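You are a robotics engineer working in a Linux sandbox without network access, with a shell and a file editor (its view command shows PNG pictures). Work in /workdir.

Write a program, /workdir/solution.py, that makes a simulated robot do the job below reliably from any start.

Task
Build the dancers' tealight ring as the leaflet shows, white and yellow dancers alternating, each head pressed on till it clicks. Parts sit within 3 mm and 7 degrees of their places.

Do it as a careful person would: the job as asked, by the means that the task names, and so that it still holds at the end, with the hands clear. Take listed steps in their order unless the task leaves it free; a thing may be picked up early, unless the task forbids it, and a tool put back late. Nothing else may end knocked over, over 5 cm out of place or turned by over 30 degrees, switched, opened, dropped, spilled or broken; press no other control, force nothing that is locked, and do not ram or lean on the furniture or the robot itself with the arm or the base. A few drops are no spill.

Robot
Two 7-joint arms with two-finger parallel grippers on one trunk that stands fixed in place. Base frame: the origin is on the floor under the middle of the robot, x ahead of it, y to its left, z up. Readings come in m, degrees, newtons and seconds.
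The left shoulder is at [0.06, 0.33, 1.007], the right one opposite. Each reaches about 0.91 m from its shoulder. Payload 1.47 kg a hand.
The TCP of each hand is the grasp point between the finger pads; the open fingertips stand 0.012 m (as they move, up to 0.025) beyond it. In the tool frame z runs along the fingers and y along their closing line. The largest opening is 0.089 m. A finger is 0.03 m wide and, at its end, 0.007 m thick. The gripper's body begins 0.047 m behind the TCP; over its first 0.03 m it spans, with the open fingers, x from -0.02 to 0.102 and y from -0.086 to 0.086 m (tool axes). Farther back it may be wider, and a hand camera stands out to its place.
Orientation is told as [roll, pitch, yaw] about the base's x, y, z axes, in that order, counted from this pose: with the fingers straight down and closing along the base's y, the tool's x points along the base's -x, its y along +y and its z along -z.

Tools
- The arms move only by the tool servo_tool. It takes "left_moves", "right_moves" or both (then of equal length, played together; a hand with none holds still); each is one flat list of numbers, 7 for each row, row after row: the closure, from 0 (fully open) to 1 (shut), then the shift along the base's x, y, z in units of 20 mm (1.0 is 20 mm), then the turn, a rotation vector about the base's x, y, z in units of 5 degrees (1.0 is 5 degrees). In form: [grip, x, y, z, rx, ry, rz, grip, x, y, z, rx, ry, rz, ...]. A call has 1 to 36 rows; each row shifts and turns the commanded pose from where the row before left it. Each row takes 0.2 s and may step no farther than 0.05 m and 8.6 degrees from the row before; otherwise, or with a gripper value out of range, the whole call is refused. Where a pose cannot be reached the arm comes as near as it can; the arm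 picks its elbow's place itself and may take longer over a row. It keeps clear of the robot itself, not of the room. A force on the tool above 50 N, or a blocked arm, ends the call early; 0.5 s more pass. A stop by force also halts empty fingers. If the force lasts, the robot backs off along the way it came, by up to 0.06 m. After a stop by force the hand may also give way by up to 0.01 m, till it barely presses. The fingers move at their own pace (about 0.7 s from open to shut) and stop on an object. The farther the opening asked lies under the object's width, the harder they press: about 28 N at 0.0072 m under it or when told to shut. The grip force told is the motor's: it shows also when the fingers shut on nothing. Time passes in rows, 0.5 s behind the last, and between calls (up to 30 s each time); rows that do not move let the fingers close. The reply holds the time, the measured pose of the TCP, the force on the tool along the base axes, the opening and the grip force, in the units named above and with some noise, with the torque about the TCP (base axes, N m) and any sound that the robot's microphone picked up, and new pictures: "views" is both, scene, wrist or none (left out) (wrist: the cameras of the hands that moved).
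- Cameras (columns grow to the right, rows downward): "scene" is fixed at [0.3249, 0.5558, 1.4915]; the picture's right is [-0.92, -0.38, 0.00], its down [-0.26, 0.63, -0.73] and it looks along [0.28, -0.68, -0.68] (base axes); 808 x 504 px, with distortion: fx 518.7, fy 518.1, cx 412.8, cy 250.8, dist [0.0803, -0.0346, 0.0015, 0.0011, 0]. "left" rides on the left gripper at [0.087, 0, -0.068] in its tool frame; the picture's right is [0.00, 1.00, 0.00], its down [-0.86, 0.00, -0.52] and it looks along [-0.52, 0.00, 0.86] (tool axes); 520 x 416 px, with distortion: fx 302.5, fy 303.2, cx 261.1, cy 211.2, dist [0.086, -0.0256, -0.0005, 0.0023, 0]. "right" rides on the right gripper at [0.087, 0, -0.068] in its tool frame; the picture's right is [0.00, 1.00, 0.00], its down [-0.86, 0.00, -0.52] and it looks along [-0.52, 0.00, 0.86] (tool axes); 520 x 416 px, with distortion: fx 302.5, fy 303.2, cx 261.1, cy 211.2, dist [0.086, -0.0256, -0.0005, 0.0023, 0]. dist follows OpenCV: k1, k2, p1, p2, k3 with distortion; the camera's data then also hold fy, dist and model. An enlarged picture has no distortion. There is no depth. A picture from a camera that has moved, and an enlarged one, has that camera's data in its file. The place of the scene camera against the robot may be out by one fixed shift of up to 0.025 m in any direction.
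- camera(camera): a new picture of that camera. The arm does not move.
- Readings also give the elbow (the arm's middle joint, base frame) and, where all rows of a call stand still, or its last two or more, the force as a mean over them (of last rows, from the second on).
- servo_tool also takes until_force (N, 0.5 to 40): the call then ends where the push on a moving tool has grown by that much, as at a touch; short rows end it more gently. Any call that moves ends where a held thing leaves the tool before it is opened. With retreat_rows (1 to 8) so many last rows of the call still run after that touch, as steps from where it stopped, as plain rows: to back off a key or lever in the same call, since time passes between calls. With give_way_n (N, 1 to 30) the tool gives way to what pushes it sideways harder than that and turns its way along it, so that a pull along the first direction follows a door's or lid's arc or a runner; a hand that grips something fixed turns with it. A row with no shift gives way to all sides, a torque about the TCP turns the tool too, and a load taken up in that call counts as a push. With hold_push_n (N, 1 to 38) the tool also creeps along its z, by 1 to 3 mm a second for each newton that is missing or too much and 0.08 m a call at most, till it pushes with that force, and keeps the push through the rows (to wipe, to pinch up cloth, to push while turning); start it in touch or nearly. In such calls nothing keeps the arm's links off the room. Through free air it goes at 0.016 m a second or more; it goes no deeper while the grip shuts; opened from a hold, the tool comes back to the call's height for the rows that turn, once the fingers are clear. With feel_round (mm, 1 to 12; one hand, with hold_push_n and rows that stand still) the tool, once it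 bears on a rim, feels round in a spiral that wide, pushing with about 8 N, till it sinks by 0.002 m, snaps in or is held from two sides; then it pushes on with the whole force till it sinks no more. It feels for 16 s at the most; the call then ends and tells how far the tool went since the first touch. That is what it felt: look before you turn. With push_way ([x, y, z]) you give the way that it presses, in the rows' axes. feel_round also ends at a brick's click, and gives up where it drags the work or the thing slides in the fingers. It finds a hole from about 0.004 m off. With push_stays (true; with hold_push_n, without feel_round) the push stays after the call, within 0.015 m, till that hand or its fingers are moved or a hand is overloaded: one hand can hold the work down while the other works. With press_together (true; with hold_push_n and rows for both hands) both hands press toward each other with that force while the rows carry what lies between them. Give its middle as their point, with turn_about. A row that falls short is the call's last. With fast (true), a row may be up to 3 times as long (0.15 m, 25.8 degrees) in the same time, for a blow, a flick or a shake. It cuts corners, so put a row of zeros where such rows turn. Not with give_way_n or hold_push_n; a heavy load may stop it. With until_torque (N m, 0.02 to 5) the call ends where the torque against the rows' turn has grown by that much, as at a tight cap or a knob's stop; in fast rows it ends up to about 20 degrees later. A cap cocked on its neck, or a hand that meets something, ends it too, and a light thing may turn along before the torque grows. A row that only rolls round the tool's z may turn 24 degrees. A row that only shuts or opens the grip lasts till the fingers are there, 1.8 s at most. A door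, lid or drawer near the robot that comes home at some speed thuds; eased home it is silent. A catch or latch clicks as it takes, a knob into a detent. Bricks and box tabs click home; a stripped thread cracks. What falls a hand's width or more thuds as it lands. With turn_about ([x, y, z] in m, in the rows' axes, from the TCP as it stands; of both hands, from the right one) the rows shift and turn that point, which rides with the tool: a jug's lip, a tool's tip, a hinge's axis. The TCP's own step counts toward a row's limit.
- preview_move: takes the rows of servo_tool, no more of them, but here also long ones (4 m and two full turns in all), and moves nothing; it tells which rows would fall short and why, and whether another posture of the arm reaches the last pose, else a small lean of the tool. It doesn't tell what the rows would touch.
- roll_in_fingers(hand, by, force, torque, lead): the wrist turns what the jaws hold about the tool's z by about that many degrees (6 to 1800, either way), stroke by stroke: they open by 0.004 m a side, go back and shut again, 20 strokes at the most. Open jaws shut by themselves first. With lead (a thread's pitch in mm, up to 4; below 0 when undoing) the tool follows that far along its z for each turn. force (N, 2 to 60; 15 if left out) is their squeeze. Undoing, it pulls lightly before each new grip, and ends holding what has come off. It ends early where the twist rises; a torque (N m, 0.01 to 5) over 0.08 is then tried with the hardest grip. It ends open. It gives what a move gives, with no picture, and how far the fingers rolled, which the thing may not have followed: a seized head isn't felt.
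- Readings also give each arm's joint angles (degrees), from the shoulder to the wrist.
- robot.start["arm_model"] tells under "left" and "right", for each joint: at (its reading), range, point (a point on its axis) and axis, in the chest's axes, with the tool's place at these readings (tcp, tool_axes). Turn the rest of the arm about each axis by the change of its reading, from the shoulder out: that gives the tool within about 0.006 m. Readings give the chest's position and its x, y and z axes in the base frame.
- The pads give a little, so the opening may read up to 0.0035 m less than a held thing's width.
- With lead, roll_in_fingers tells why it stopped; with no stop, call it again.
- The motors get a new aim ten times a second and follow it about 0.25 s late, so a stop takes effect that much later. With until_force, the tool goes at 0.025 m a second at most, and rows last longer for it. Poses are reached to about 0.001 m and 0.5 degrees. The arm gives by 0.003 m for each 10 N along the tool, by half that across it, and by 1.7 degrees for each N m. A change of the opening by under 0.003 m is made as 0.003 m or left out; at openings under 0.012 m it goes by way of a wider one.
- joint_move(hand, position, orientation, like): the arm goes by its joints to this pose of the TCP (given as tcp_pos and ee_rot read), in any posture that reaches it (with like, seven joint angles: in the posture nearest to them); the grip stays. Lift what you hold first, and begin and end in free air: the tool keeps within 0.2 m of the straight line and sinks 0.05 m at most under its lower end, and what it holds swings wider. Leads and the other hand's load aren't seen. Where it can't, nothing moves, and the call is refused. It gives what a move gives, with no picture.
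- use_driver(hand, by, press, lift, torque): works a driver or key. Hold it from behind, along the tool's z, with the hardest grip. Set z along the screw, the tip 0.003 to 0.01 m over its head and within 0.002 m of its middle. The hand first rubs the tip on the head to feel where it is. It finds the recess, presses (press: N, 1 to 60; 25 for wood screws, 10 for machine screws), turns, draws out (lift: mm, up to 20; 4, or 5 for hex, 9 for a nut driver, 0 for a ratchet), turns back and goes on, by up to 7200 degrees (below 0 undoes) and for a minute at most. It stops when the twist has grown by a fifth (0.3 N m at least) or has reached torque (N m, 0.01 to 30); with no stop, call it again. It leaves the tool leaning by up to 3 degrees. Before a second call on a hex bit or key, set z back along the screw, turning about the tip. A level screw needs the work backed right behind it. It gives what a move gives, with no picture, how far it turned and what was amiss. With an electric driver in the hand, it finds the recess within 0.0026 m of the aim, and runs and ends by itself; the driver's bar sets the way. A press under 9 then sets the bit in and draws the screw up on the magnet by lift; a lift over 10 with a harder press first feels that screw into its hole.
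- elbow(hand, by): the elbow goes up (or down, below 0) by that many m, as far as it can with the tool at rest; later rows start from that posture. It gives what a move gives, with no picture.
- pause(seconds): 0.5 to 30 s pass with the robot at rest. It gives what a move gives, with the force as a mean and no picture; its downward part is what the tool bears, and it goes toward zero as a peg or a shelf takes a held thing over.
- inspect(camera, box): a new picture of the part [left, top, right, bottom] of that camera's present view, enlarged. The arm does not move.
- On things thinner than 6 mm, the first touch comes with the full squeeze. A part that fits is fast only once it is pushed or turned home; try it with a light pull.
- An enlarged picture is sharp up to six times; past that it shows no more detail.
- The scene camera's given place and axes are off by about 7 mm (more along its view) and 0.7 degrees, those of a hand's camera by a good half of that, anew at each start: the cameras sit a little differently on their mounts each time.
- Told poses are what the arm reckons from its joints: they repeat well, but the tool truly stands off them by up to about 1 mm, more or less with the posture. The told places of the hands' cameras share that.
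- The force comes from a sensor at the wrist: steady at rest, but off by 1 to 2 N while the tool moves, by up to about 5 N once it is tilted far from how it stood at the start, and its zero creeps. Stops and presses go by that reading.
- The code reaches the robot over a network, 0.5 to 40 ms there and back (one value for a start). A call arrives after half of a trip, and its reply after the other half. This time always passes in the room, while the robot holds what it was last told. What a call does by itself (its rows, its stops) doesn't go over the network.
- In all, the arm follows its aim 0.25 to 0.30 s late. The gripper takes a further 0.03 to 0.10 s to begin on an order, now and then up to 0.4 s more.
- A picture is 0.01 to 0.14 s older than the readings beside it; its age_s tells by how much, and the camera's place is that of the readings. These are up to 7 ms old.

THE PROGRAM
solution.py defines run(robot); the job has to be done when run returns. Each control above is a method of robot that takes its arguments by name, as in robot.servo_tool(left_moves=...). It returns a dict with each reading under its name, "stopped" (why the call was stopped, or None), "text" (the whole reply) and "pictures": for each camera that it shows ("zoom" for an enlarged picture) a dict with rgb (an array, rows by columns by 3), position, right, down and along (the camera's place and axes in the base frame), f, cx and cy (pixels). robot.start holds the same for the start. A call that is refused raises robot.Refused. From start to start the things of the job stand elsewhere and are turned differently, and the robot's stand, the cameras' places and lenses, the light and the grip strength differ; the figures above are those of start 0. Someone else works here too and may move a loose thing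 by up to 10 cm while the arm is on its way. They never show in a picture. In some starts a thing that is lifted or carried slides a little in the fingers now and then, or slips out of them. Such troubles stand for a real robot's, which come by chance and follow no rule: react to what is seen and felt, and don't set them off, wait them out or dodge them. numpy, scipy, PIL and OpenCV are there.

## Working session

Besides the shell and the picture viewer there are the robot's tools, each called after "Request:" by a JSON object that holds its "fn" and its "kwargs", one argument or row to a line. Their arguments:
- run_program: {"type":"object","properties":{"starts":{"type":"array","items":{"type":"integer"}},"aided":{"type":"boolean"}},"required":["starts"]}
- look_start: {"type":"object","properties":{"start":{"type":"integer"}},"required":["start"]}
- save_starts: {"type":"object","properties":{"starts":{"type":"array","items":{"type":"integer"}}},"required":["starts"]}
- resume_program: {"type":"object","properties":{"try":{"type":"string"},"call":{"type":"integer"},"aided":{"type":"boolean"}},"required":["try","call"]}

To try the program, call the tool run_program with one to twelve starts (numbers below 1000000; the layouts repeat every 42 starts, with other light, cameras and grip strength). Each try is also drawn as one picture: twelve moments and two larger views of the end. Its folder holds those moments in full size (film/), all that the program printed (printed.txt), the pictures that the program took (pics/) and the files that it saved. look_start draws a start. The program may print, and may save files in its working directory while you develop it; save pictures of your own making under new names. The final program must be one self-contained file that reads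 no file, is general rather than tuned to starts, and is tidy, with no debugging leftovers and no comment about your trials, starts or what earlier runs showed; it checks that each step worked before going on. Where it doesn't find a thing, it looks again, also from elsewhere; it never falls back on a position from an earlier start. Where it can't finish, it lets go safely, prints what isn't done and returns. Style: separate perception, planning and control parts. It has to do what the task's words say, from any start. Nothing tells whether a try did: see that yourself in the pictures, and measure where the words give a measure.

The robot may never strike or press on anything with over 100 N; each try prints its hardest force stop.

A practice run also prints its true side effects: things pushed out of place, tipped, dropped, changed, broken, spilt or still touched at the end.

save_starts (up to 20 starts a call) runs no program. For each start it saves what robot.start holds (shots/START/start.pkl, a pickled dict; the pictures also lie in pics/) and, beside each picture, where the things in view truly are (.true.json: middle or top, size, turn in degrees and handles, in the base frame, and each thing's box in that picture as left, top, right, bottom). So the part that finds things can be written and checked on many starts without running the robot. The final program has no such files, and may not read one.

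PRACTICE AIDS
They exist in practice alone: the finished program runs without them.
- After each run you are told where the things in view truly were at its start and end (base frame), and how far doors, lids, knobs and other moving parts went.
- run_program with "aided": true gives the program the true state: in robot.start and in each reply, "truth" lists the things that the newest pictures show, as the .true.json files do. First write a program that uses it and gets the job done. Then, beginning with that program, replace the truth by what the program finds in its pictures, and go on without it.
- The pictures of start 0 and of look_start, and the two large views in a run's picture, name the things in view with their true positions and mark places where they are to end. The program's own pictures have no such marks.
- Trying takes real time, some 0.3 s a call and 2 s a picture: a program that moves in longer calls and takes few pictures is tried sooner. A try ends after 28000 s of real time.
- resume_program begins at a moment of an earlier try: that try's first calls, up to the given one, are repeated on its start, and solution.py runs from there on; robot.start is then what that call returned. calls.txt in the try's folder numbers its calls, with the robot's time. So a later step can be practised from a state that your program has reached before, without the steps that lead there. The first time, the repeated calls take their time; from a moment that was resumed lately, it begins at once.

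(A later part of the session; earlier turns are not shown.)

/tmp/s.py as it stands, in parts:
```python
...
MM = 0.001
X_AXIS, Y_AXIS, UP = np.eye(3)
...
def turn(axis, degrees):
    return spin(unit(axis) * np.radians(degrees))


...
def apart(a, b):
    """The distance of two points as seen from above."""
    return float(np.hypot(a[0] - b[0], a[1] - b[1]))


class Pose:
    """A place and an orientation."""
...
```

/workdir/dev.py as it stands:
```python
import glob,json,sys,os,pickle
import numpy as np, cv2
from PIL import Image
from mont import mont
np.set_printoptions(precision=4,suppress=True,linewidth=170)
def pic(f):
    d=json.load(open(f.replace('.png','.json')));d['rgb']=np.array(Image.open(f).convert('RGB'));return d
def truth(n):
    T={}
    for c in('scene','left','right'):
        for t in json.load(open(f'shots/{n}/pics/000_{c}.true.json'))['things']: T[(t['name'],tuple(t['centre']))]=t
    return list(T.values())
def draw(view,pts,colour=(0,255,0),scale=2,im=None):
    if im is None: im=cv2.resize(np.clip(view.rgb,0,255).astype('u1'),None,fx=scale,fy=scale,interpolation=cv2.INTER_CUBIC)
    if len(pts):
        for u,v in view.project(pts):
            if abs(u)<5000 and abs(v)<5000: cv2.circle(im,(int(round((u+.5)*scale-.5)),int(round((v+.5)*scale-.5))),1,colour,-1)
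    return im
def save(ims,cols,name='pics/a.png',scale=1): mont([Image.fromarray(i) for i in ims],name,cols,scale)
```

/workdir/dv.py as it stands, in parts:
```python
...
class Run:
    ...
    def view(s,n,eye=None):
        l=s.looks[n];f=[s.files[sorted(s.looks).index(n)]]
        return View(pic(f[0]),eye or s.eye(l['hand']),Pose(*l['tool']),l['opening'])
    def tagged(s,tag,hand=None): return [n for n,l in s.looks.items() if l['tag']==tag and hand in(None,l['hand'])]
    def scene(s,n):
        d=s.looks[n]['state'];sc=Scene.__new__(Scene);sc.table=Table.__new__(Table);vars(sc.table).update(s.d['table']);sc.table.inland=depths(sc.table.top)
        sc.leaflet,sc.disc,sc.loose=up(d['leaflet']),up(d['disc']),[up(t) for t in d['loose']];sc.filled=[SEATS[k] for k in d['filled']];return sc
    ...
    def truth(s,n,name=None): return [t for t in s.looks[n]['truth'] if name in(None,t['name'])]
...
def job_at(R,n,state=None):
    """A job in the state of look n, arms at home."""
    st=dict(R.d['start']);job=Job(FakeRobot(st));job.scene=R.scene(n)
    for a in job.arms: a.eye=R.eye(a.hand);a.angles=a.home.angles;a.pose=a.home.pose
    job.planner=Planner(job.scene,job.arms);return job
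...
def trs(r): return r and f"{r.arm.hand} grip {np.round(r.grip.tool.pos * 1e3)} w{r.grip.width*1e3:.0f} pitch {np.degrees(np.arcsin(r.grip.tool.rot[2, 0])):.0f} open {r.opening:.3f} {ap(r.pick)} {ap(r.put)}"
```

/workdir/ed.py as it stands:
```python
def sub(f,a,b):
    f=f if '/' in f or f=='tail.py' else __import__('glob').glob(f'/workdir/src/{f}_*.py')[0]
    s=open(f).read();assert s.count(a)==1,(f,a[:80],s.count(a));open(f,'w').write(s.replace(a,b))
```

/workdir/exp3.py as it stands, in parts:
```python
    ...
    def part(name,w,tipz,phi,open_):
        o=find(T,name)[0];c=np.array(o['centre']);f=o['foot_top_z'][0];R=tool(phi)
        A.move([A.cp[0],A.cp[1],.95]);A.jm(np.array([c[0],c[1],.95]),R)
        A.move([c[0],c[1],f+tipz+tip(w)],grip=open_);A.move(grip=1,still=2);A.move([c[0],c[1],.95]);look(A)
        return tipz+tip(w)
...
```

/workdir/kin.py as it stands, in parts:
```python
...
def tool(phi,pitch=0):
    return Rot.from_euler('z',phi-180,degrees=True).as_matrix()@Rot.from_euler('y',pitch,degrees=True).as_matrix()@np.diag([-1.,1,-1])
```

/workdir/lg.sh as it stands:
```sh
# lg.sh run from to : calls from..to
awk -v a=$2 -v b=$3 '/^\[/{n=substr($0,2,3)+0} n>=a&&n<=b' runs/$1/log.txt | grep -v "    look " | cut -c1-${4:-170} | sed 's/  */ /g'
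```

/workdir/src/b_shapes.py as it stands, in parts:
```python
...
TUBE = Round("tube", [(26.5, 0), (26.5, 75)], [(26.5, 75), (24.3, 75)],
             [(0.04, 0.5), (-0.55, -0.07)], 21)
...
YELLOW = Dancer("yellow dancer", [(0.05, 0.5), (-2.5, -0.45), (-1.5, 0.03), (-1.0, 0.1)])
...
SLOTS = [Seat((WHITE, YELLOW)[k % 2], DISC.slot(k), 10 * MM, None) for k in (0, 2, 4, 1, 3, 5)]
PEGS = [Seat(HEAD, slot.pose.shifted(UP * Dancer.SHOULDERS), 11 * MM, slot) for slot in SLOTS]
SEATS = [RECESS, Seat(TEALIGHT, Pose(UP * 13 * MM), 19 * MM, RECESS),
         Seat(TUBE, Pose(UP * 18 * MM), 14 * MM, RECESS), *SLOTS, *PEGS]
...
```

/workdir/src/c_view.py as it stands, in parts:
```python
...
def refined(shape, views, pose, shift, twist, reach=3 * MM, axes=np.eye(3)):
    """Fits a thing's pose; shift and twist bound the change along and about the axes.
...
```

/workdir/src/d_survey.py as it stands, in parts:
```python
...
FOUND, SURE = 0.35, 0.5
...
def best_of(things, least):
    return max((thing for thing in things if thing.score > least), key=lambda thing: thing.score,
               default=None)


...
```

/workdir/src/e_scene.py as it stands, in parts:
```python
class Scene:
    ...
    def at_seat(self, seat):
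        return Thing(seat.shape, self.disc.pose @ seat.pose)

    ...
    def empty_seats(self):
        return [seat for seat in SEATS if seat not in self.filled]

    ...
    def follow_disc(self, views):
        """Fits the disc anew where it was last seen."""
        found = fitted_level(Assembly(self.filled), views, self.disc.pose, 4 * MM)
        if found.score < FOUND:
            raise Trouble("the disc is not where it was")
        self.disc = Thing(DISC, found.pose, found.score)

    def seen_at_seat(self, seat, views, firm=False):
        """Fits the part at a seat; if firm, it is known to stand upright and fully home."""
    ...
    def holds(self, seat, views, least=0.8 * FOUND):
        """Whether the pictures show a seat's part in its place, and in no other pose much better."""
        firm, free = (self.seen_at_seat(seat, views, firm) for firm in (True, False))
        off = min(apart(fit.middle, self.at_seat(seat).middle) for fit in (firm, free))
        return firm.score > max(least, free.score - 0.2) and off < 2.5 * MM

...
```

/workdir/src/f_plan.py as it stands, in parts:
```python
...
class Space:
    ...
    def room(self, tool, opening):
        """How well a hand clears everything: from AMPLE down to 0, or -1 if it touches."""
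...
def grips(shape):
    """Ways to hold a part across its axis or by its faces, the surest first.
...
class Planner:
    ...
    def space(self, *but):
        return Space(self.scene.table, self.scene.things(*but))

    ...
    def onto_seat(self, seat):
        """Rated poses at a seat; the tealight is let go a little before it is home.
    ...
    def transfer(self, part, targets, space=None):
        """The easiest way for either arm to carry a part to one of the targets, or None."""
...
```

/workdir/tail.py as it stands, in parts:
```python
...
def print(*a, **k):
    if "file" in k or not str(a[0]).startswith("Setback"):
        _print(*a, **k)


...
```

```bash
cd /workdir; cat > x.py <<'E'
from dv import *
R=Run('036_start145')
ims=[]
for n in (692,694,711,713,748,758,767,800):
    k=min(R.looks,key=lambda m:abs(m-n));v=R.view(k)
    im=cv2.resize(cv2.imread(R.files[sorted(R.looks).index(k)]),(520,416));cv2.putText(im,str(k),(5,20),0,.7,(0,0,255),2);ims.append(im)
cv2.imwrite('pics/x.png',np.vstack([np.hstack(ims[:4]),np.hstack(ims[4:])]))
for n in (660,694,711,713,748,758,767,790):
    k=min(R.looks,key=lambda m:abs(m-n))
    print(k,[(t['name'][:4],np.round(t['centre'],4).tolist(),t['tilt']) for t in R.truth(k) if np.hypot(t['centre'][0]-.63,t['centre'][1]-.067)<.04])
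E
python x.py
```

```text
660 [('danc', [0.631, 0.066, 0.791], 0)]
694 [('danc', [0.633, 0.069, 0.792], 6), ('bead', [0.659, 0.04, 0.767], 91)]
711 [('danc', [0.633, 0.069, 0.792], 6), ('bead', [0.659, 0.04, 0.767], 91), ('bead', [0.632, 0.066, 0.871], 0)]
713 [('danc', [0.633, 0.069, 0.792], 6), ('bead', [0.659, 0.04, 0.767], 91), ('bead', [0.632, 0.067, 0.861], 0)]
748 [('danc', [0.633, 0.069, 0.792], 6), ('bead', [0.659, 0.04, 0.767], 90), ('bead', [0.631, 0.067, 0.861], 2)]
758 [('danc', [0.632, 0.069, 0.792], 5), ('bead', [0.659, 0.04, 0.767], 90), ('bead', [0.632, 0.066, 0.861], 8)]
767 [('danc', [0.628, 0.073, 0.792], 6), ('bead', [0.656, 0.049, 0.768], 90), ('bead', [0.628, 0.047, 0.767], 180)]
790 [('danc', [0.628, 0.073, 0.792], 6), ('bead', [0.656, 0.049, 0.768], 90), ('bead', [0.628, 0.047, 0.767], 180)]
```

View /workdir/pics/x.png

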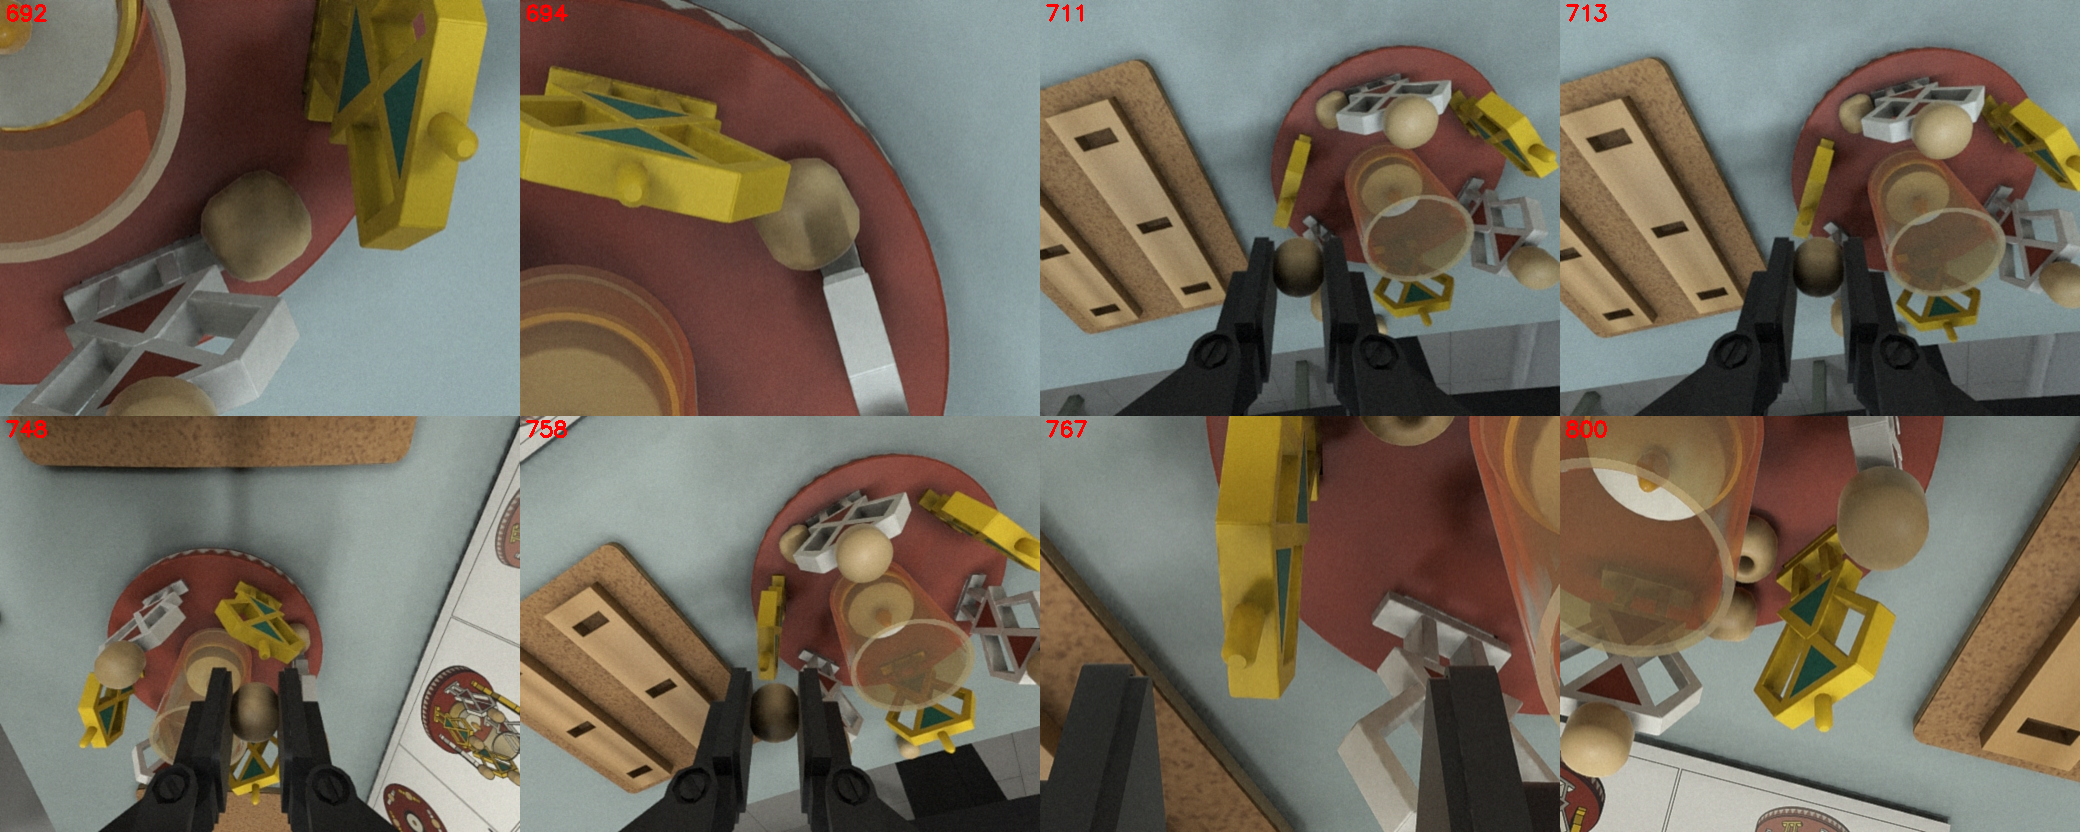

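```bash
cd /workdir; cat src/e_scene.py; bash lg.sh 036_start145 826 860 220 | grep -v "seen_at_seat\|holds True\|joint\|servo" | head -40
```

```text
class Scene:
    """All that is known of the table, of the ring so far and of the loose parts."""

    def __init__(self, views):
        self.table = Table(views)
        self.leaflet = best_of([fitted_level(LEAFLET, views, pose, 18 * MM) for pose
                                in large_candidates(LEAFLET, views, self.table, 12 * MM)], FOUND)
        self.disc = None
        self.filled, self.loose = [], []

    def at_seat(self, seat):
        return Thing(seat.shape, self.disc.pose @ seat.pose)

    def seated(self):
        return [self.at_seat(seat) for seat in self.filled]

    def things(self, *but):
        """All that stands on the table, but for the given things and the parts at the given seats."""
        seated = [self.at_seat(seat) for seat in self.filled if seat not in but]
        return [thing for thing in (self.leaflet, self.disc, *seated, *self.loose)
                if thing is not None and thing not in but]

    def among_others(self, views, *but):
        """The views for fitting something that the other things may hide; the tube hides nothing."""
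        return [view.among([thing for thing in self.things(*but) if thing.shape is not TUBE])
                for view in views]

    def is_listed(self, part, *but):
        """Whether a find is only another sight of a known thing."""
        return any(other.shape is part.shape and np.linalg.norm(other.middle - part.middle) < 12 * MM
                   for other in self.things(*but))

    def empty_seats(self):
        return [seat for seat in SEATS if seat not in self.filled]

    def needed(self, shape):
        return sum(seat.shape is shape for seat in self.empty_seats())

    def find_disc(self, views):
        """Looks for the disc with all that is on it: first where it was, then all over the table."""
        whole = Assembly(self.filled)
        found = self.disc and best_of([fitted_level(whole, views, self.disc.pose, 6 * MM)], SURE)
        if not found:
            poses = large_candidates(DISC, views, self.table, 6 * MM)
            if any(seat in SLOTS for seat in self.filled):
                turned = [pose @ Pose(rot=turn(UP, yaw)) for pose in poses[:1] for yaw in range(0, 360, 5)]
                poses = sorted(turned, key=lambda pose: -judged(whole, views, pose, 3 * MM).score)[:4]
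            poses += [self.disc.pose] if self.disc else []
            found = best_of([fitted_level(whole, views, pose, 9 * MM) for pose in poses], FOUND)
        if not found:
            raise Trouble("the disc is not in sight")
        self.disc = Thing(DISC, found.pose, found.score)

    def follow_disc(self, views):
        """Fits the disc anew where it was last seen."""
        found = fitted_level(Assembly(self.filled), views, self.disc.pose, 4 * MM)
        if found.score < FOUND:
            raise Trouble("the disc is not where it was")
        self.disc = Thing(DISC, found.pose, found.score)

    def seen_at_seat(self, seat, views, firm=False):
        """Fits the part at a seat; if firm, it is known to stand upright and fully home."""
        part = self.at_seat(seat)
        others = [self.disc] + [self.at_seat(other) for other in self.filled
                                if other not in (seat, seat.base) or seat.shape is TEALIGHT and other is RECESS]
        views = [view.among(others) for view in views]
        shift, twist = ((1.5 * MM, 1.5 * MM, 0.2 * MM), (0.3, 0.3, 3)) if firm else (2 * MM, 3)
        return refined(seat.shape, views, part.pose, shift, twist)

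    def sought(self, shape, views, low, high, toppled=False):
        """Candidates for the loose parts of one kind."""
        count = self.needed(shape)
        poses = placed(shape, shape.standing(), (TABLE, MAT))
        if toppled:
            rots = shape.standing() if shape is HEAD else shape.toppled()
            poses = placed(shape, rots, (TABLE, MAT, TABLE + DISC.height))
        hiding = [thing.cloud[::11] for thing in (self.leaflet, *self.seated()) if thing]
        views = [view.behind(hiding) for view in views]
        found = find_parts(shape, views, low, high, poses, count) if count else []
        return [part for part in found if self.table.top[map_cells(part.middle)]]

    def sought_at_ring(self, shape, views):
        """Candidates for a part that has fallen beside the ring, onto it or into the tube."""
        rots = shape.standing() + ([] if shape is HEAD else shape.leaning() + shape.toppled())
        poses = placed(shape, rots, [TABLE] + [TABLE + top for top, _ in RING_TOPS])
        centre, views = self.disc.middle, self.among_others(views, self.disc, self.leaflet)
        return find_parts(shape, views, centre - 0.12, centre + 0.12, poses, 1) if self.needed(shape) else []

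    def list_loose(self, parts):
        """Keeps the best of the candidates that claim the same room, and gives back the others.

        Much looks like a head, so heads come last.
        """
        self.loose, others = [], []
        for part in sorted(parts, key=lambda part: 0.2 * (part.shape is HEAD) - 0.15 * (part.lean < 20)
                           - part.score):
            free = all(apart(part.middle, other.middle) > 0.35 * (part.shape.width + other.shape.width)
                       for other in (*self.loose, *self.seated()))
            (self.loose if free else others).append(part)
        return [part for part in others if not self.is_listed(part)]

    def clues(self, shape, views, known):
        return [Clues(view.among([thing for thing in known if thing.shape is not TUBE]), shape, known, self.table)
                for view in views]

    def sure_things(self, *but):
        return [thing for thing in self.things(self.disc, *but) if thing not in self.loose or thing.score > SURE]

    def sought_fallen(self, shape, views, spare):
        """Candidates, in any attitude, that make up the count of one colour's dancers, or one more."""
        known, found, tried = self.sure_things(), [], []
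        count = self.needed(shape) + spare - sum(part.shape is shape for part in self.loose if part in known)
        while self.needed(shape) and len(found) < count and len(tried) < count + 2:
            clues = self.clues(shape, views, known + found)
            tried.append(likeliest_place(clues, self.table, tried))
            fit = tumbled(clues, tried[-1])
            found += [fit] if fit and fit.score > 0.7 * FOUND else []
        return found

    def studied(self, part, views):
        """A loose part as close pictures show it, standing, leaning or toppled."""
        shape, views = part.shape, self.among_others(views, part)
        floors = self.table.floors(part.middle, shape.width / 2)
        floors += [TABLE + top for top, under in RING_TOPS
                   if apart(part.middle, self.disc.middle) < (under.width + shape.height) / 2]
        if shape is HEAD:
            return find_head_again(part, views, floors)
        fit = find_again(part, views, floors, shape.standing(), 7 * MM)
        if isinstance(shape, Dancer):
            other = fit.score < 0.6 and tumbled(self.clues(shape, views, self.sure_things(part)), part.middle)
        else:
            other = (fit.score < 0.78 or fit.lean > 8) and find_again(
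                part, views, floors, shape.toppled() + shape.leaning(), 10 * MM)
        return max(fit, other or fit, key=lambda thing: thing.score + 0.04 * (thing.lean < 20))

    def confirmed(self, part, pose, view):
        """The pose of a part that is about to be taken, from one more picture."""
        views = self.among_others([view], part)
        twist = 0.05 if isinstance(part.shape, Round) else (0.2, 0.2, 0.7)
        seen = refined(part.shape, views, pose, (2 * MM, 2 * MM, 0.2 * MM), twist)
        if agreement(part.shape, views, seen.pose, NO_SHIFT, 0.5 * MM)[0] < FOUND:
            raise Trouble(f"the {part.shape.name} is not where it was")
        return seen.pose

    def aim(self, seat, view, held):
        """Where a seat is now, going by the disc or by the part that guides into the seat."""
        views = [view.behind([held.cloud[::5]])]
        self.follow_disc(views)
        if seat.base is None:
            views = [views[0].among([part for part in self.seated() if part.shape is not TUBE])]
            return fitted_level(DISC, views, self.disc.pose, 1.5 * MM).pose @ seat.pose
        pose, base = self.at_seat(seat).pose, self.seen_at_seat(seat.base, views, firm=True)
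        shift = base.pose.to_world(seat.base.pose.to_local(seat.pose.pos)) - pose.pos
        return pose.shifted(at_height(shift, 0)) if base.score > FOUND else pose

    def holds(self, seat, views, least=0.8 * FOUND):
        """Whether the pictures show a seat's part in its place, and in no other pose much better."""
        firm, free = (self.seen_at_seat(seat, views, firm) for firm in (True, False))
        off = min(apart(fit.middle, self.at_seat(seat).middle) for fit in (firm, free))
        return firm.score > max(least, free.score - 0.2) and off < 2.5 * MM

    def replace(self, part, by=None):
        self.loose = [other for other in self.loose if other is not part] + ([by] if by else [])


def squared(pose, shape):
    """A part's pose in the tool's frame once the pads have centred it between them."""
    if shape is DISC:
        return pose
    middle = pose.to_world(shape.middle)
    normal = pose.rot[:, 1] if isinstance(shape, Dancer) else pose.axis
    across, along = abs(normal[1]) > 0.5, abs(normal[1]) < 0.87
    rot = swing_onto(normal, unit(normal * (along, across, along)))
    return pose.turned(rot, middle).shifted(-Y_AXIS * middle[1])


def in_hand(part, view):
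    """Fits a held part in the picture of the hand that holds it.

    It may have slid down or up or swung between the pads; each needs its lead in score to be believed.
    """
    shape, views, tool = part.shape, [view.between_fingers()], view.tool

    def fitted(swings, slides):
        shifts, rated = np.outer(slides, -way_out(tool) * MM), []
        for swing in swings:
            pose = part.pose.turned(turn(tool.rot[:, 1], swing), tool.to_world(UP * 0.018))
            scores = agreement(shape, views, pose, shifts, 0.6 * MM)
            rated.append(Thing(shape, pose.shifted(shifts[scores.argmax()]), scores.max()))
        return refined(shape, views, best_of(rated, -1).pose, (0.4 * MM, 0.3 * MM, MM), (0.1, 0.7, 0.1),
                       reach=2 * MM, axes=tool.rot)

    fits = [(fitted([0], [0]), 0), (fitted([0], np.arange(2, 20, 0.7)), 0.06),
            (fitted([0], np.arange(-12, -2, 0.7)), 0.15)]
    if shape is not HEAD:
        fits.append((fitted(range(-24, 25, 2), np.arange(-1, 2)), 0.15))
    return max(fits, key=lambda entry: entry[0].score - entry[1])[0]
[829 1256.0] ==== STEP filled 11 real 1607
[829 1256.0] two_lookouts left (0.0s)
[835 1263.8] studied yellow dancer [0.6034 0.4201 0.7836] lean 0.1 yaw -59.5 sc 0.76 | err [-0.6 0.1 0.6] tilt 0 yaw 120.0 (0.7s)
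[835 1263.8] transfer None (0.2s)
[835 1263.8] transfer None (0.2s)
[835 1263.8] transfer None (0.3s)
[835 1263.8] transfer None (0.4s)
[835 1263.8] transfer None (0.2s)
[835 1263.8] transfer None (0.4s)
[835 1263.8] transfer None (0.4s)
[835 1263.8] transfer None (0.0s)
[835 1263.8] transfer left grip [ 0. 0. 82.] pitch 0 open 0.028 [[0.603 0.42 0.822] tilt 0 cam -60 c28] [[0.604 0.42 0.822] tilt 0 cam 90 c16] (0.2s)
[838 1269.8] confirmed yellow dancer [0.6035 0.42 0.7836] lean 0.1 yaw -59.5 sc 0.00 | err [-0.5 0. 0.6] tilt 0 yaw 120.0 (0.0s)
[840 1271.5] confirmed yellow dancer [0.6033 0.4201 0.7836] lean 0.1 yaw -59.7 sc 0.00 | err [-0.7 0.1 0.6] tilt 0 yaw 120.0 (0.0s)
[846 1279.1] in_hand yellow dancer [0.6029 0.4196 0.9046] lean 0.2 yaw 120.8 sc 0.64 | err [-0.1 0.6 0.6] tilt 0 yaw 121.0 change [0.1 0.1 0. ] (0.1s)
[848 1283.0] in_hand yellow dancer [0.6032 0.4206 0.9042] lean 0.7 yaw -89.9 sc 0.64 | err [-0.8 -0.4 0.2] tilt 0 yaw -90.0 change [ 0.3 -0.2 0.4] (0.1s)
[853 1289.2] ==== STEP filled 11 real 1644
[853 1289.2] two_lookouts left (0.0s)
[858 1294.6] studied yellow dancer [0.6038 0.42 0.7833] lean 0.1 yaw -90.1 sc 0.74 | err [-1.2 -0. 0.3] tilt 0 yaw -90.0 (0.7s)
[858 1294.6] transfer None (0.2s)
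[858 1294.6] transfer None (0.2s)
[858 1294.6] transfer None (0.2s)
[858 1294.6] transfer None (0.4s)
[858 1294.6] transfer None (0.2s)
[858 1294.6] transfer None (0.4s)
[858 1294.6] transfer None (0.3s)
[858 1294.6] transfer None (0.0s)
[858 1294.6] transfer left grip [ 0. 0. 82.] pitch 0 open 0.028 [[0.604 0.42 0.822] tilt 0 cam 90 c50] [[0.604 0.42 0.822] tilt 0 cam -90 c11] (0.2s)
```

```bash
cd /workdir; cat > x.py <<'E'
from dv import *
R=Run('036_start145')
n=min(R.looks,key=lambda m:abs(m-835));job=job_at(R,n);sc=job.scene;pl=job.planner
print([(t.shape.name,np.round(t.middle,3).tolist(),round(t.score,2)) for t in sc.loose])
print([SEATS.index(s) for s in sc.filled])
seat=sc.empty_seats()[0];part=[t for t in sc.loose if t.shape is YELLOW][0]
print(sc.at_seat(seat).middle)
print(trs(pl.transfer(part,pl.onto_seat(seat))))
for name,but in (('loose',sc.loose),('heads',[s for s in sc.filled if s in PEGS]),('tube',[s for s in sc.filled if s.shape is TUBE])):
    sp=pl.space(part,*but)
    print(name,trs(pl.transfer(part,pl.onto_seat(seat),sp)))
g=grips(YELLOW)
sp=pl.space(part)
for gr in g[:12]:
    if gr.width<.02:
        print(np.round(gr.tool.pos*1e3),[sp.room(p@gr.tool,gr.width+2*pl.RELEASE) for p,_ in pl.onto_seat(seat)(gr)],[sp.room(p@gr.tool,gr.width) for p,_ in pl.onto_seat(seat)(gr)])
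E
python x.py; grep -n "def hand_points" -A32 src/b_shapes.py
```

```text
[('head', [0.431, 0.031, 0.747], 0.62), ('head', [0.657, 0.05, 0.765], 0.54), ('head', [0.711, -0.355, 0.744], 0.41), ('head', [0.51, 0.143, 0.748], 0.4), ('head', [0.521, -0.354, 0.746], 0.39), ('head', [0.695, 0.157, 0.748], 0.37), ('head', [0.626, 0.071, 0.833], 1.0), ('yellow dancer', [0.604, 0.42, 0.784], 1.0)]
[0, 1, 2, 3, 4, 5, 7, 8, 9, 10, 11]
[0.6264 0.0708 0.7915]
None
loose left grip [ 0.  0. 82.] w8 pitch 0 open 0.028 [[0.604 0.42  0.822] tilt 0 cam -60 c2 lean 0 z 0.7400] [[0.626 0.071 0.83 ] tilt 0 cam -24 c15 lean 0 z 0.7480]
heads None
tube None
[ 0.  0. 82.] [-1, -1] [-1, -1]
[ 3.  0. 81.] [-1, -1] [-1, -1]
[-3.  0. 81.] [-1, -1] [-1, -1]
[-6.  0. 80.] [-1, -1] [-1, -1]
[ 6.  0. 80.] [-1, -1] [-1, -1]
[11.  0. 77.] [-1, -1] [-1, -1]
[-11.   0.  77.] [-1, -1] [-1, -1]
[-14.   0.  74.] [-1, -1] [-1, -1]
[14.  0. 74.] [-1, -1] [-1, -1]
[16.  0. 69.] [-1, -1] [-1, -1]
[-16.   0.  69.] [-1, -1] [-1, -1]
[16.  0. 63.] [-1, -1] [-1, -1]
379:def hand_points(opening):
380-    """Points on the hand's skin, in the tool's frame, and which of them are off the fingers."""
381-    boxes = finger_boxes(opening)
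382-    slim = boxes[:, 1, 2] > 0
383-    fingers = np.vstack([box_skin(*box, 6 * MM) for box in boxes[slim]])
384-    body = np.vstack([box_skin(*box, 15 * MM) for box in (*boxes[~slim], *BODY_BOXES)])
385-    return np.vstack([fingers, body]), np.arange(len(fingers) + len(body)) >= len(fingers)
```

```bash
cd /workdir; for d in src_bak_017 src_bak_018 src_bak_023 src_bak_025 src_bak_027; do echo "== $d"; grep -n "def look_again" -A22 $d/h_job.py | grep -n "has_room\|arm = \|for arm\|if arm"; done; grep -n "def is_racked" -A8 src/*.py; grep -n "def with_hole_known" -A40 src/*.py
```

```text
== src_bak_017
4:339-        for arm in self.arms:
6:341-        arm = next((arm for arm in self.arms if arm.held), None)
7:342-        if arm:
11:346-            for arm in self.arms:
20:355-        self.has_room = self.has_room and apart(before.middle, scene.disc.middle) < 0.02
== src_bak_018
4:356-        for arm in self.arms:
6:358-        arm = next((arm for arm in self.arms if arm.held), None)
7:359-        if arm:
11:363-            for arm in self.arms:
19:371-        self.has_room = self.has_room and bool(arm) and apart(before.middle, scene.disc.middle) < 0.02
23:375-        holding = next((arm for arm in self.arms if arm.held), None)
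== src_bak_023
4:368-        for arm in self.arms:
6:370-        arm = next((arm for arm in self.arms if arm.held), None)
7:371-        if arm:
11:375-            for arm in self.arms:
19:383-        self.has_room = self.has_room and bool(arm) and apart(before.middle, scene.disc.middle) < 0.02
23:387-        holding = next((arm for arm in self.arms if arm.held), None)
== src_bak_025
4:387-        for arm in self.arms:
6:389-        arm = next((arm for arm in self.arms if arm.held), None)
7:390-        if arm:
11:394-            for arm in self.arms:
19:402-        self.has_room = self.has_room and bool(arm) and apart(before.middle, scene.disc.middle) < 0.02
23:406-        holding = next((arm for arm in self.arms if arm.held), None)
== src_bak_027
4:392-        for arm in self.arms:
6:394-        arm = next((arm for arm in self.arms if arm.held), None)
7:395-        if arm:
11:399-            for arm in self.arms:
19:407-        self.has_room = self.has_room and bool(arm) and apart(before.middle, scene.disc.middle) < 0.02
23:411-        holding = next((arm for arm in self.arms if arm.held), None)
src/d_survey.py:46:def is_racked(part):
src/d_survey.py-47-    return isinstance(part.shape, Dancer) and part.lean < 20 and part.pose.pos[2] < MAT + 4 * MM
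src/d_survey.py-48-
src/d_survey.py-49-
src/d_survey.py-50-class Table:
src/d_survey.py-51-    """The table top, its mats, the rack's rails and the wall, mapped by their colours."""
src/d_survey.py-52-
src/d_survey.py-53-    def __init__(self, views):
src/d_survey.py-54-        votes = np.zeros((4, *MAP.shape[:2]))
src/d_survey.py:197:def with_hole_known(head, views):
src/d_survey.py-198-    """The head with its foot at the hole's end, or None if the views show neither end."""
src/d_survey.py-199-    signs = [0.0, 0.0]
src/d_survey.py-200-    for end, outward in enumerate((-head.pose.axis, head.pose.axis)):
src/d_survey.py-201-        slants = [angle_between(outward, view.pose.pos - head.middle) for view in views]
src/d_survey.py-202-        if min(slants) < 65:
src/d_survey.py-203-            signs[end] = hole_darkness(views[np.argmin(slants)], head, end) - HOLE_DARKNESS
src/d_survey.py-204-    if not any(signs):
src/d_survey.py-205-        return None
src/d_survey.py-206-    if signs[0] > signs[1]:
src/d_survey.py-207-        return head
src/d_survey.py-208-    return Thing(HEAD, head.pose.turned(turn(head.pose.rot[:, 0], 180), head.middle), head.score)
```

```bash
cd /workdir; cat > x.py <<'E'
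import glob,re,numpy as np
rows=[]
for f in sorted(glob.glob('runs/03[3-6]_*/log.txt')+glob.glob('runs/02[6-9]_*/log.txt')+glob.glob('runs/03[0-2]_*/log.txt')):
    L=[l for l in open(f,errors='ignore') if 'seen_at_seat' in l or ' holds ' in l]
    for i,l in enumerate(L):
        if ' holds ' in l and i>=2:
            m=[re.search(r'seen_at_seat (.*?) \[(.*?)\] lean (\S+) yaw \S+ sc (\S+)(?: \| err \[(.*?)\] tilt (\S+))?',x) for x in L[i-2:i]]
            if all(m):
                p=[np.array(x.group(2).split(),float) for x in m]
                rows.append((f.split('/')[1],l[:5],m[0].group(1),'True' in l,float(m[0].group(4)),float(m[1].group(4)),float(m[1].group(3)),np.linalg.norm((p[0]-p[1])[:2])*1e3,m[1].group(6)))
print(len(rows))
for name in ('dancer','head','tube','holder','tealight'):
    r=[x for x in rows if name in x[2] and x[3]]
    a=np.array([x[4:8] for x in r]);print(name,len(r),'lean pct',np.percentile(a[:,2],[50,90,99,100]),'gain',np.percentile(a[:,1]-a[:,0],[50,90,99,100]).round(2))
for x in rows:
    if 'dancer' in x[2] and x[3] and (x[6]>2 or x[5]-x[4]>0.08 or (x[8] and int(x[8])>1)): print(x)
E
python x.py | cut -c1-200 | head -70
```

```text
2503
dancer 975 lean pct [0.2 0.6 1.6 2.2] gain [0.   0.01 0.06 0.18]
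head 582 lean pct [0.7   1.3   2.119 3.6  ] gain [0.   0.01 0.03 0.07]
tube 183 lean pct [0.1   0.3   0.418 0.5  ] gain [0.   0.01 0.04 0.08]
holder 38 lean pct [0.85  1.63  2.078 2.3  ] gain [0. 0. 0. 0.]
tealight 39 lean pct [0.5   0.7   0.862 0.9  ] gain [0.   0.   0.01 0.01]
('026_start20', '[536 ', 'white dancer', True, 0.59, 0.67, 1.5, np.float64(1.2806248474865718), None)
('035_start143', '[554 ', 'yellow dancer', True, 0.52, 0.63, 0.1, np.float64(1.5811388300842535), '0')
('035_start176', '[249 ', 'white dancer', True, 0.62, 0.56, 2.1, np.float64(0.200000000000089), '0')
('036_start145', '[685 ', 'yellow dancer', True, 0.29, 0.32, 2.2, np.float64(0.9433981132056801), '6')
('036_start146', '[445 ', 'yellow dancer', True, 0.51, 0.69, 0.2, np.float64(1.4035668847618177), '0')
('036_start146', '[445 ', 'white dancer', True, 0.55, 0.64, 1.8, np.float64(1.4035668847618874), '0')
('036_start146', '[588 ', 'white dancer', True, 0.51, 0.64, 1.5, np.float64(1.4422205101855792), '0')
('036_start146', '[780 ', 'white dancer', True, 0.52, 0.65, 1.5, np.float64(1.3892443989449619), '0')
('036_start151', '[375 ', 'yellow dancer', True, 0.52, 0.62, 2.0, np.float64(0.5000000000000004), '0')
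```

```bash
cd /workdir; cat >> x.py <<'E'
print('----')
for name in ('dancer','head','tube','holder','tealight'):
    r=sorted([x for x in rows if name in x[2] and x[3]],key=lambda x:x[4])
    print(name,[(x[0][:3]+x[0][9:],x[1],x[4],x[5]) for x in r[:8]])
E
python x.py | sed -n '/----/,$p' | cut -c1-400; grep -n "^FOUND\|^SURE\|FOUND, SURE" src/*.py; grep -n "^def refined" -A36 src/c_view.py
```

```text
----
dancer [('036145', '[685 ', 0.29, 0.32), ('027129', '[437 ', 0.46, 0.44), ('036150', '[348 ', 0.5, 0.54), ('02624', '[180 ', 0.51, 0.51), ('036145', '[283 ', 0.51, 0.51), ('036146', '[445 ', 0.51, 0.69), ('036146', '[588 ', 0.51, 0.64), ('035143', '[554 ', 0.52, 0.63)]
head [('035142', '[502 ', 0.65, 0.64), ('035138', '[671 ', 0.66, 0.66), ('036151', '[1072', 0.67, 0.67), ('034175', '[492 ', 0.68, 0.68), ('035137', '[504 ', 0.68, 0.69), ('036145', '[790 ', 0.68, 0.67), ('036149', '[439 ', 0.68, 0.68), ('02625', '[485 ', 0.69, 0.73)]
tube [('036146', '[445 ', 0.72, 0.8), ('036146', '[780 ', 0.75, 0.79), ('02626', '[498 ', 0.76, 0.78), ('036145', '[790 ', 0.76, 0.76), ('036146', '[588 ', 0.76, 0.79), ('027101', '[670 ', 0.77, 0.8), ('027101', '[749 ', 0.77, 0.79), ('035137', '[504 ', 0.77, 0.78)]
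holder [('027128', '[ 73 ', 0.9, 0.9), ('02622', '[ 73 ', 0.91, 0.91), ('02626', '[ 88 ', 0.91, 0.91), ('02628', '[ 73 ', 0.91, 0.91), ('034175', '[ 81 ', 0.91, 0.91), ('035135', '[102 ', 0.91, 0.91), ('035138', '[107 ', 0.91, 0.91), ('035140', '[108 ', 0.91, 0.91)]
tealight [('035176', '[147 ', 0.89, 0.89), ('02622', '[ 98 ', 0.9, 0.9), ('02624', '[ 99 ', 0.9, 0.9), ('02626', '[114 ', 0.9, 0.9), ('027128', '[191 ', 0.9, 0.9), ('027134', '[ 99 ', 0.9, 0.9), ('035135', '[127 ', 0.9, 0.9), ('035136', '[177 ', 0.9, 0.91)]
src/d_survey.py:6:FOUND, SURE = 0.35, 0.5
243:def refined(shape, views, pose, shift, twist, reach=3 * MM, axes=np.eye(3)):
244-    """Fits a thing's pose; shift and twist bound the change along and about the axes.
245-
246-    Its size is left a little loose, so that blurred edges are not taken for nearness.
247-    """
248-    middle = pose.to_world(shape.middle)
249-
250-    def changed(numbers):
251-        return pose.turned(spin(axes @ numbers[3:6]), middle).shifted(axes @ numbers[:3])
252-
253-    def cameras(numbers):
254-        back = changed(numbers).inverse()
255-        return [back @ place.shifted((place.pos - middle) * numbers[6]) for place in places]
256-
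257-    places = [view.pose for view in views]
258-    spreads = [*(np.ones(3) * shift), *np.radians(np.ones(3) * twist), 0.3 * MM / shape.width]
259-    reaches = np.geomspace(reach, 0.5 * MM, 6).tolist() + [0.5 * MM]
260-    return judged(shape, views, changed(align(shape, views, cameras, spreads, reaches)))
261-
262-
263-def level_grid(low, high, step):
264-    xs, ys = np.meshgrid(np.arange(low[0], high[0], step), np.arange(low[1], high[1], step),
265-                         indexing="ij")
266-    return np.stack([xs, ys, np.zeros_like(xs)], axis=-1)
267-
268-
269-def searched(shape, views, trials, step, count):
270-    """The best places, well apart, for a shape; each trial is a pose with shifts to try."""
271-    found = []
272-    for pose, shifts in trials:
273-        tiles = (shifts - shifts.min(axis=0, initial=np.inf)) // (30 * step) @ (1, 1000, 0)
274-        for tile in (shifts[tiles == number] for number in np.unique(tiles)):
275-            centre = pose.to_world(shape.middle) + tile.mean(axis=0)
276-            near = [view for view in views if angle_between(view.pose.axis, centre - view.pose.pos) < 55]
277-            tile = tile[coloured(shape, near, pose, tile) > 0.35]
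278-            if len(tile):
279-                scores = agreement(shape, near, pose, tile, 0.5 * step, most=70)
```

```bash
cd /workdir; cat ed.py; python - <<'E'
from ed import sub
sub('e', '''        shift, twist = ((1.5 * MM, 1.5 * MM, 0.2 * MM), (0.3, 0.3, 3)) if firm else (2 * MM, 3)
        return refined(seat.shape, views, part.pose, shift, twist)
''', '''        if firm:
            return refined(seat.shape, views, part.pose, (1.5 * MM, 1.5 * MM, 0.2 * MM), (0.3, 0.3, 3))
        poses = [part.pose @ Pose(rot=turn(X_AXIS, lean)) for lean in ((0, 5, -5) if seat in SLOTS else (0,))]
        return best_of([refined(seat.shape, views, pose, 2 * MM, 3) for pose in poses], -1)
''')
sub('e','def holds(self, seat, views, least=0.8 * FOUND):','def holds(self, seat, views, least=FOUND):')
E
cat > x.py <<'E'
from dv import *
import sys
for name,lo,hi in (('036_start145',680,687),('036_start146',440,446),('035_start143',548,555),('027_start129',430,438)):
    R=Run(name)
    ns=[n for n in R.tagged('check_ring') if lo<=n<=hi]
    sc=R.scene(ns[-1]);views=[R.view(n) for n in ns];sc.follow_disc(views)
    print(name,ns)
    for s in sc.filled:
        if s in SLOTS:
            a,b=sc.seen_at_seat(s,views,True),sc.seen_at_seat(s,views)
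            print('  ',round(a.score,2),round(b.score,2),round(b.lean,1),round(apart(b.middle,sc.at_seat(s).middle)*1e3,1),sc.holds(s,views))
E
python x.py
```

```text
def sub(f,a,b):
    f=f if '/' in f or f=='tail.py' else __import__('glob').glob(f'/workdir/src/{f}_*.py')[0]
    s=open(f).read();assert s.count(a)==1,(f,a[:80],s.count(a));open(f,'w').write(s.replace(a,b))
036_start145 [683, 685]
   0.63 0.62 0.3 0.3 True
   0.7 0.7 0.1 0.4 True
   0.68 0.66 0.1 0.2 True
   0.29 0.69 5.5 3.5 False
   0.64 0.63 0.2 0.2 True
   0.73 0.73 0.2 0.1 True
036_start146 [442, 445]
   0.55 0.64 1.8 1.5 True
   0.65 0.66 0.1 0.3 True
   0.58 0.6 0.1 1.0 True
   0.67 0.71 0.3 0.4 True
   0.51 0.69 0.2 0.5 True
   0.65 0.68 0.3 0.5 True
035_start143 [551, 554]
   0.64 0.67 0.1 0.4 True
   0.62 0.68 0.2 0.1 True
   0.65 0.66 0.1 0.6 True
   0.52 0.63 0.1 0.3 True
   0.66 0.66 0.2 0.3 True
   0.7 0.73 0.4 0.5 TrueTraceback (most recent call last):
  File "/workdir/x.py", line 6, in <module>
    sc=R.scene(ns[-1]);views=[R.view(n) for n in ns];sc.follow_disc(views)
               ~~^^^^
IndexError: list index out of range
```

```bash
cd /workdir; bash lg.sh 036_start146 445 445 200 | grep -a "dancer\|disc" | head -16; grep -n "def apart" -A3 src/a_base.py
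```

```text
[445 625.3] follow_disc disc [ 0.5895 -0.0035 0.749 ] lean 0.0 yaw 47.3 sc 0.62 | err [0.5 0.5 0. ] tilt 0 yaw -103.0 (0.2s)
[445 625.3] seen_at_seat yellow dancer [ 0.649 -0.0163 0.791 ] lean 0.2 yaw 77.5 sc 0.65 | err [-0. 0.7 -0. ] tilt 0 yaw -102.0 (0.0s)
[445 625.3] seen_at_seat yellow dancer [ 0.6495 -0.0171 0.7892] lean 0.3 yaw 76.8 sc 0.68 | err [ 0.5 -0.1 -1.8] tilt 0 yaw -102.0 (0.0s)
[445 625.3] seen_at_seat yellow dancer [ 0.5475 -0.0473 0.7912] lean 0.1 yaw -42.9 sc 0.51 | err [-0.5 0.7 0.2] tilt 0 yaw -42.0 (0.0s)
[445 625.3] seen_at_seat yellow dancer [ 0.5476 -0.0487 0.7889] lean 0.2 yaw -42.5 sc 0.69 | err [-0.4 -0.7 -2.1] tilt 0 yaw -42.0 (0.0s)
[445 625.3] seen_at_seat yellow dancer [0.5708 0.0553 0.791 ] lean 0.1 yaw -162.7 sc 0.67 | err [-0.2 0.3 -0. ] tilt 0 yaw 17.0 (0.0s)
[445 625.3] seen_at_seat yellow dancer [0.5709 0.055 0.7896] lean 0.3 yaw -162.9 sc 0.71 | err [-0.1 -0. -1.4] tilt 0 yaw 17.0 (0.0s)
[445 625.3] seen_at_seat white dancer [ 0.6071 -0.0626 0.7908] lean 0.1 yaw 17.5 sc 0.58 | err [ 0.1 -0.6 -0.2] tilt 0 yaw 17.0 (0.0s)
[445 625.3] seen_at_seat white dancer [ 0.6074 -0.0628 0.7892] lean 0.1 yaw 17.3 sc 0.60 | err [ 0.4 -0.8 -1.8] tilt 0 yaw 17.0 (0.0s)
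[445 625.3] seen_at_seat white dancer [0.5292 0.0097 0.7906] lean 0.0 yaw -102.9 sc 0.65 | err [-0.8 -0.3 -0.4] tilt 0 yaw -103.0 (0.0s)
[445 625.3] seen_at_seat white dancer [0.5296 0.0099 0.7896] lean 0.1 yaw -103.3 sc 0.66 | err [-0.4 -0.1 -1.4] tilt 0 yaw -103.0 (0.0s)
[445 625.3] seen_at_seat white dancer [0.6305 0.0426 0.7913] lean 0.3 yaw 137.5 sc 0.55 | err [-0.5 1.6 0.3] tilt 0 yaw -43.0 (0.0s)
[445 625.3] seen_at_seat white dancer [0.6319 0.0425 0.7886] lean 1.8 yaw 137.8 sc 0.64 | err [ 0.9 1.5 -2.4] tilt 0 yaw -43.0 (0.0s)
85:def apart(a, b):
86-    """The distance of two points as seen from above."""
87-    return float(np.hypot(a[0] - b[0], a[1] - b[1]))
88-
```

```bash
cd /workdir; grep -ac "no free way" runs/0[123]*/log.txt | grep -v ":0"; cat restock.py | head -30; cat t_pl.py | head -30
```

```text
runs/025_start133/log.txt:1
runs/035_start176/log.txt:1
runs/036_start151/log.txt:14
from dv import *
def last_stock(name,k=-1):
    R=Run(name);S=R.tagged('survey');groups=[S[i:i+6] for i in range(0,len(S)-5,6)];g=groups[k]
    nxt=min([n for n in S if n>g[-1]]+[10**6])
    ring=[n for n in R.tagged('check_ring') if g[-1]<n<nxt][:2];asl=[n for n in R.tagged('take_stock') if g[-1]<n<nxt]
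    job=job_at(R,(asl or ring)[-1]);lost=R.looks[g[0]]['state']['lost'];job.lost=lost and _SH[lost]
    return R,job,[R.view(n) for n in g],[R.view(n) for n in ring],[R.view(n) for n in asl],g
import dv;_SH=dv._SHAPES
def alltruth(R,ns):
    out=[]
    for n in ns:
        for t in R.truth(n):
            if not any(np.linalg.norm(np.subtract(t['centre'],o['centre']))<.002 and t['name']==o['name'] for o in out): out.append(t)
    return out
def show(p,T):
    c=p.pose.to_world(UP*(.0225 if p.shape is TEALIGHT else p.shape.height/2));q=min((t for t in T if t['name'] in SH and (SH[t['name']] is p.shape or t['name']=='dancer' and p.shape is YELLOW)),key=lambda t:np.linalg.norm(c-t['centre']))
    return f"{p.shape.name} {np.round(c,3)} lean {p.lean:.0f} ny {p.pose.rot[2,1]:.2f} sc {p.score:.2f} err {np.linalg.norm(c-q['centre'])*1e3:.0f} (tilt {q['tilt']})"
if __name__=='__main__':
  for s in sys.argv[1:]:
    R,job,V,ring,asl,g=last_stock(s);job.looks=lambda *a:asl;t0=time.time();job.take_stock(V,ring)
    T=alltruth(R,g);print(s,'lost',job.lost and job.lost.name,f'{time.time()-t0:.0f}s')
    for p in job.scene.loose:
        if p.shape is job.lost: print('   ',show(p,T))
from cases import *
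A,B=pickle.load(open('cases.pkl','rb'))
sel=sys.argv[1:]
for name,k,lost,F in A:
    if sel and not any(name.endswith(s) for s in sel): continue
    R,job,V,ring,asl,g=last_stock(name,k);sc,P=job.scene,job.planner;T=alltruth(R,g+R.tagged('take_stock')[:0])
    sc.loose=[p for p in (up(t) for t in pickle.load(open(f'/tmp/loose_{name}_{k}.pkl','rb'))) if min(np.linalg.norm(p.middle-t['centre']) for t in T+F)<.012]
    for p in [p for p in sc.loose if isinstance(p.shape,Dancer) and not is_racked(p)]:
        if abs(p.lean-90)<3 and p.middle[2]<.747: continue
        seat=[s for s in sc.empty_seats() if s.shape is p.shape][0];t0=time.process_time()
        t=P.transfer(p,P.onto_seat(seat));o=''
        if t: o+=f' direct(tilt {angle_between(t.put.tool.axis,-UP):.0f} cant {t.pick.tool.rot[2,1]:.2f})'
        a=P.aside(p,[sc.disc.middle],seat)
        if a: o+=f' aside(w{a.grip.width*1e3:.0f} tilt {angle_between(a.pick.tool.axis,-UP):.0f} cant {a.pick.tool.rot[2,1]:.2f} gap {(a.opening-a.grip.width)*500:.0f} to lean {angle_between(a.put.part.axis,UP):.0f})'
        else:
            d=P.dragging(p,P.space(p))
            if d: o+=f' drag {np.linalg.norm(d[2].middle-p.middle)*1e3:.0f}'
            else: o+=' hindr '+str([(h.shape.name[:1],bool(s),P.can_take(p,P.space(p,s or h))) for h,s in P.hindrances(p)])
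        print(name[-7:],k,p.shape.name[0],f'z{p.middle[2]:.3f} lean {p.lean:.0f} ny {p.pose.rot[2,1]:.2f}',o,f'{time.process_time()-t0:.0f}s',flush=True)
```

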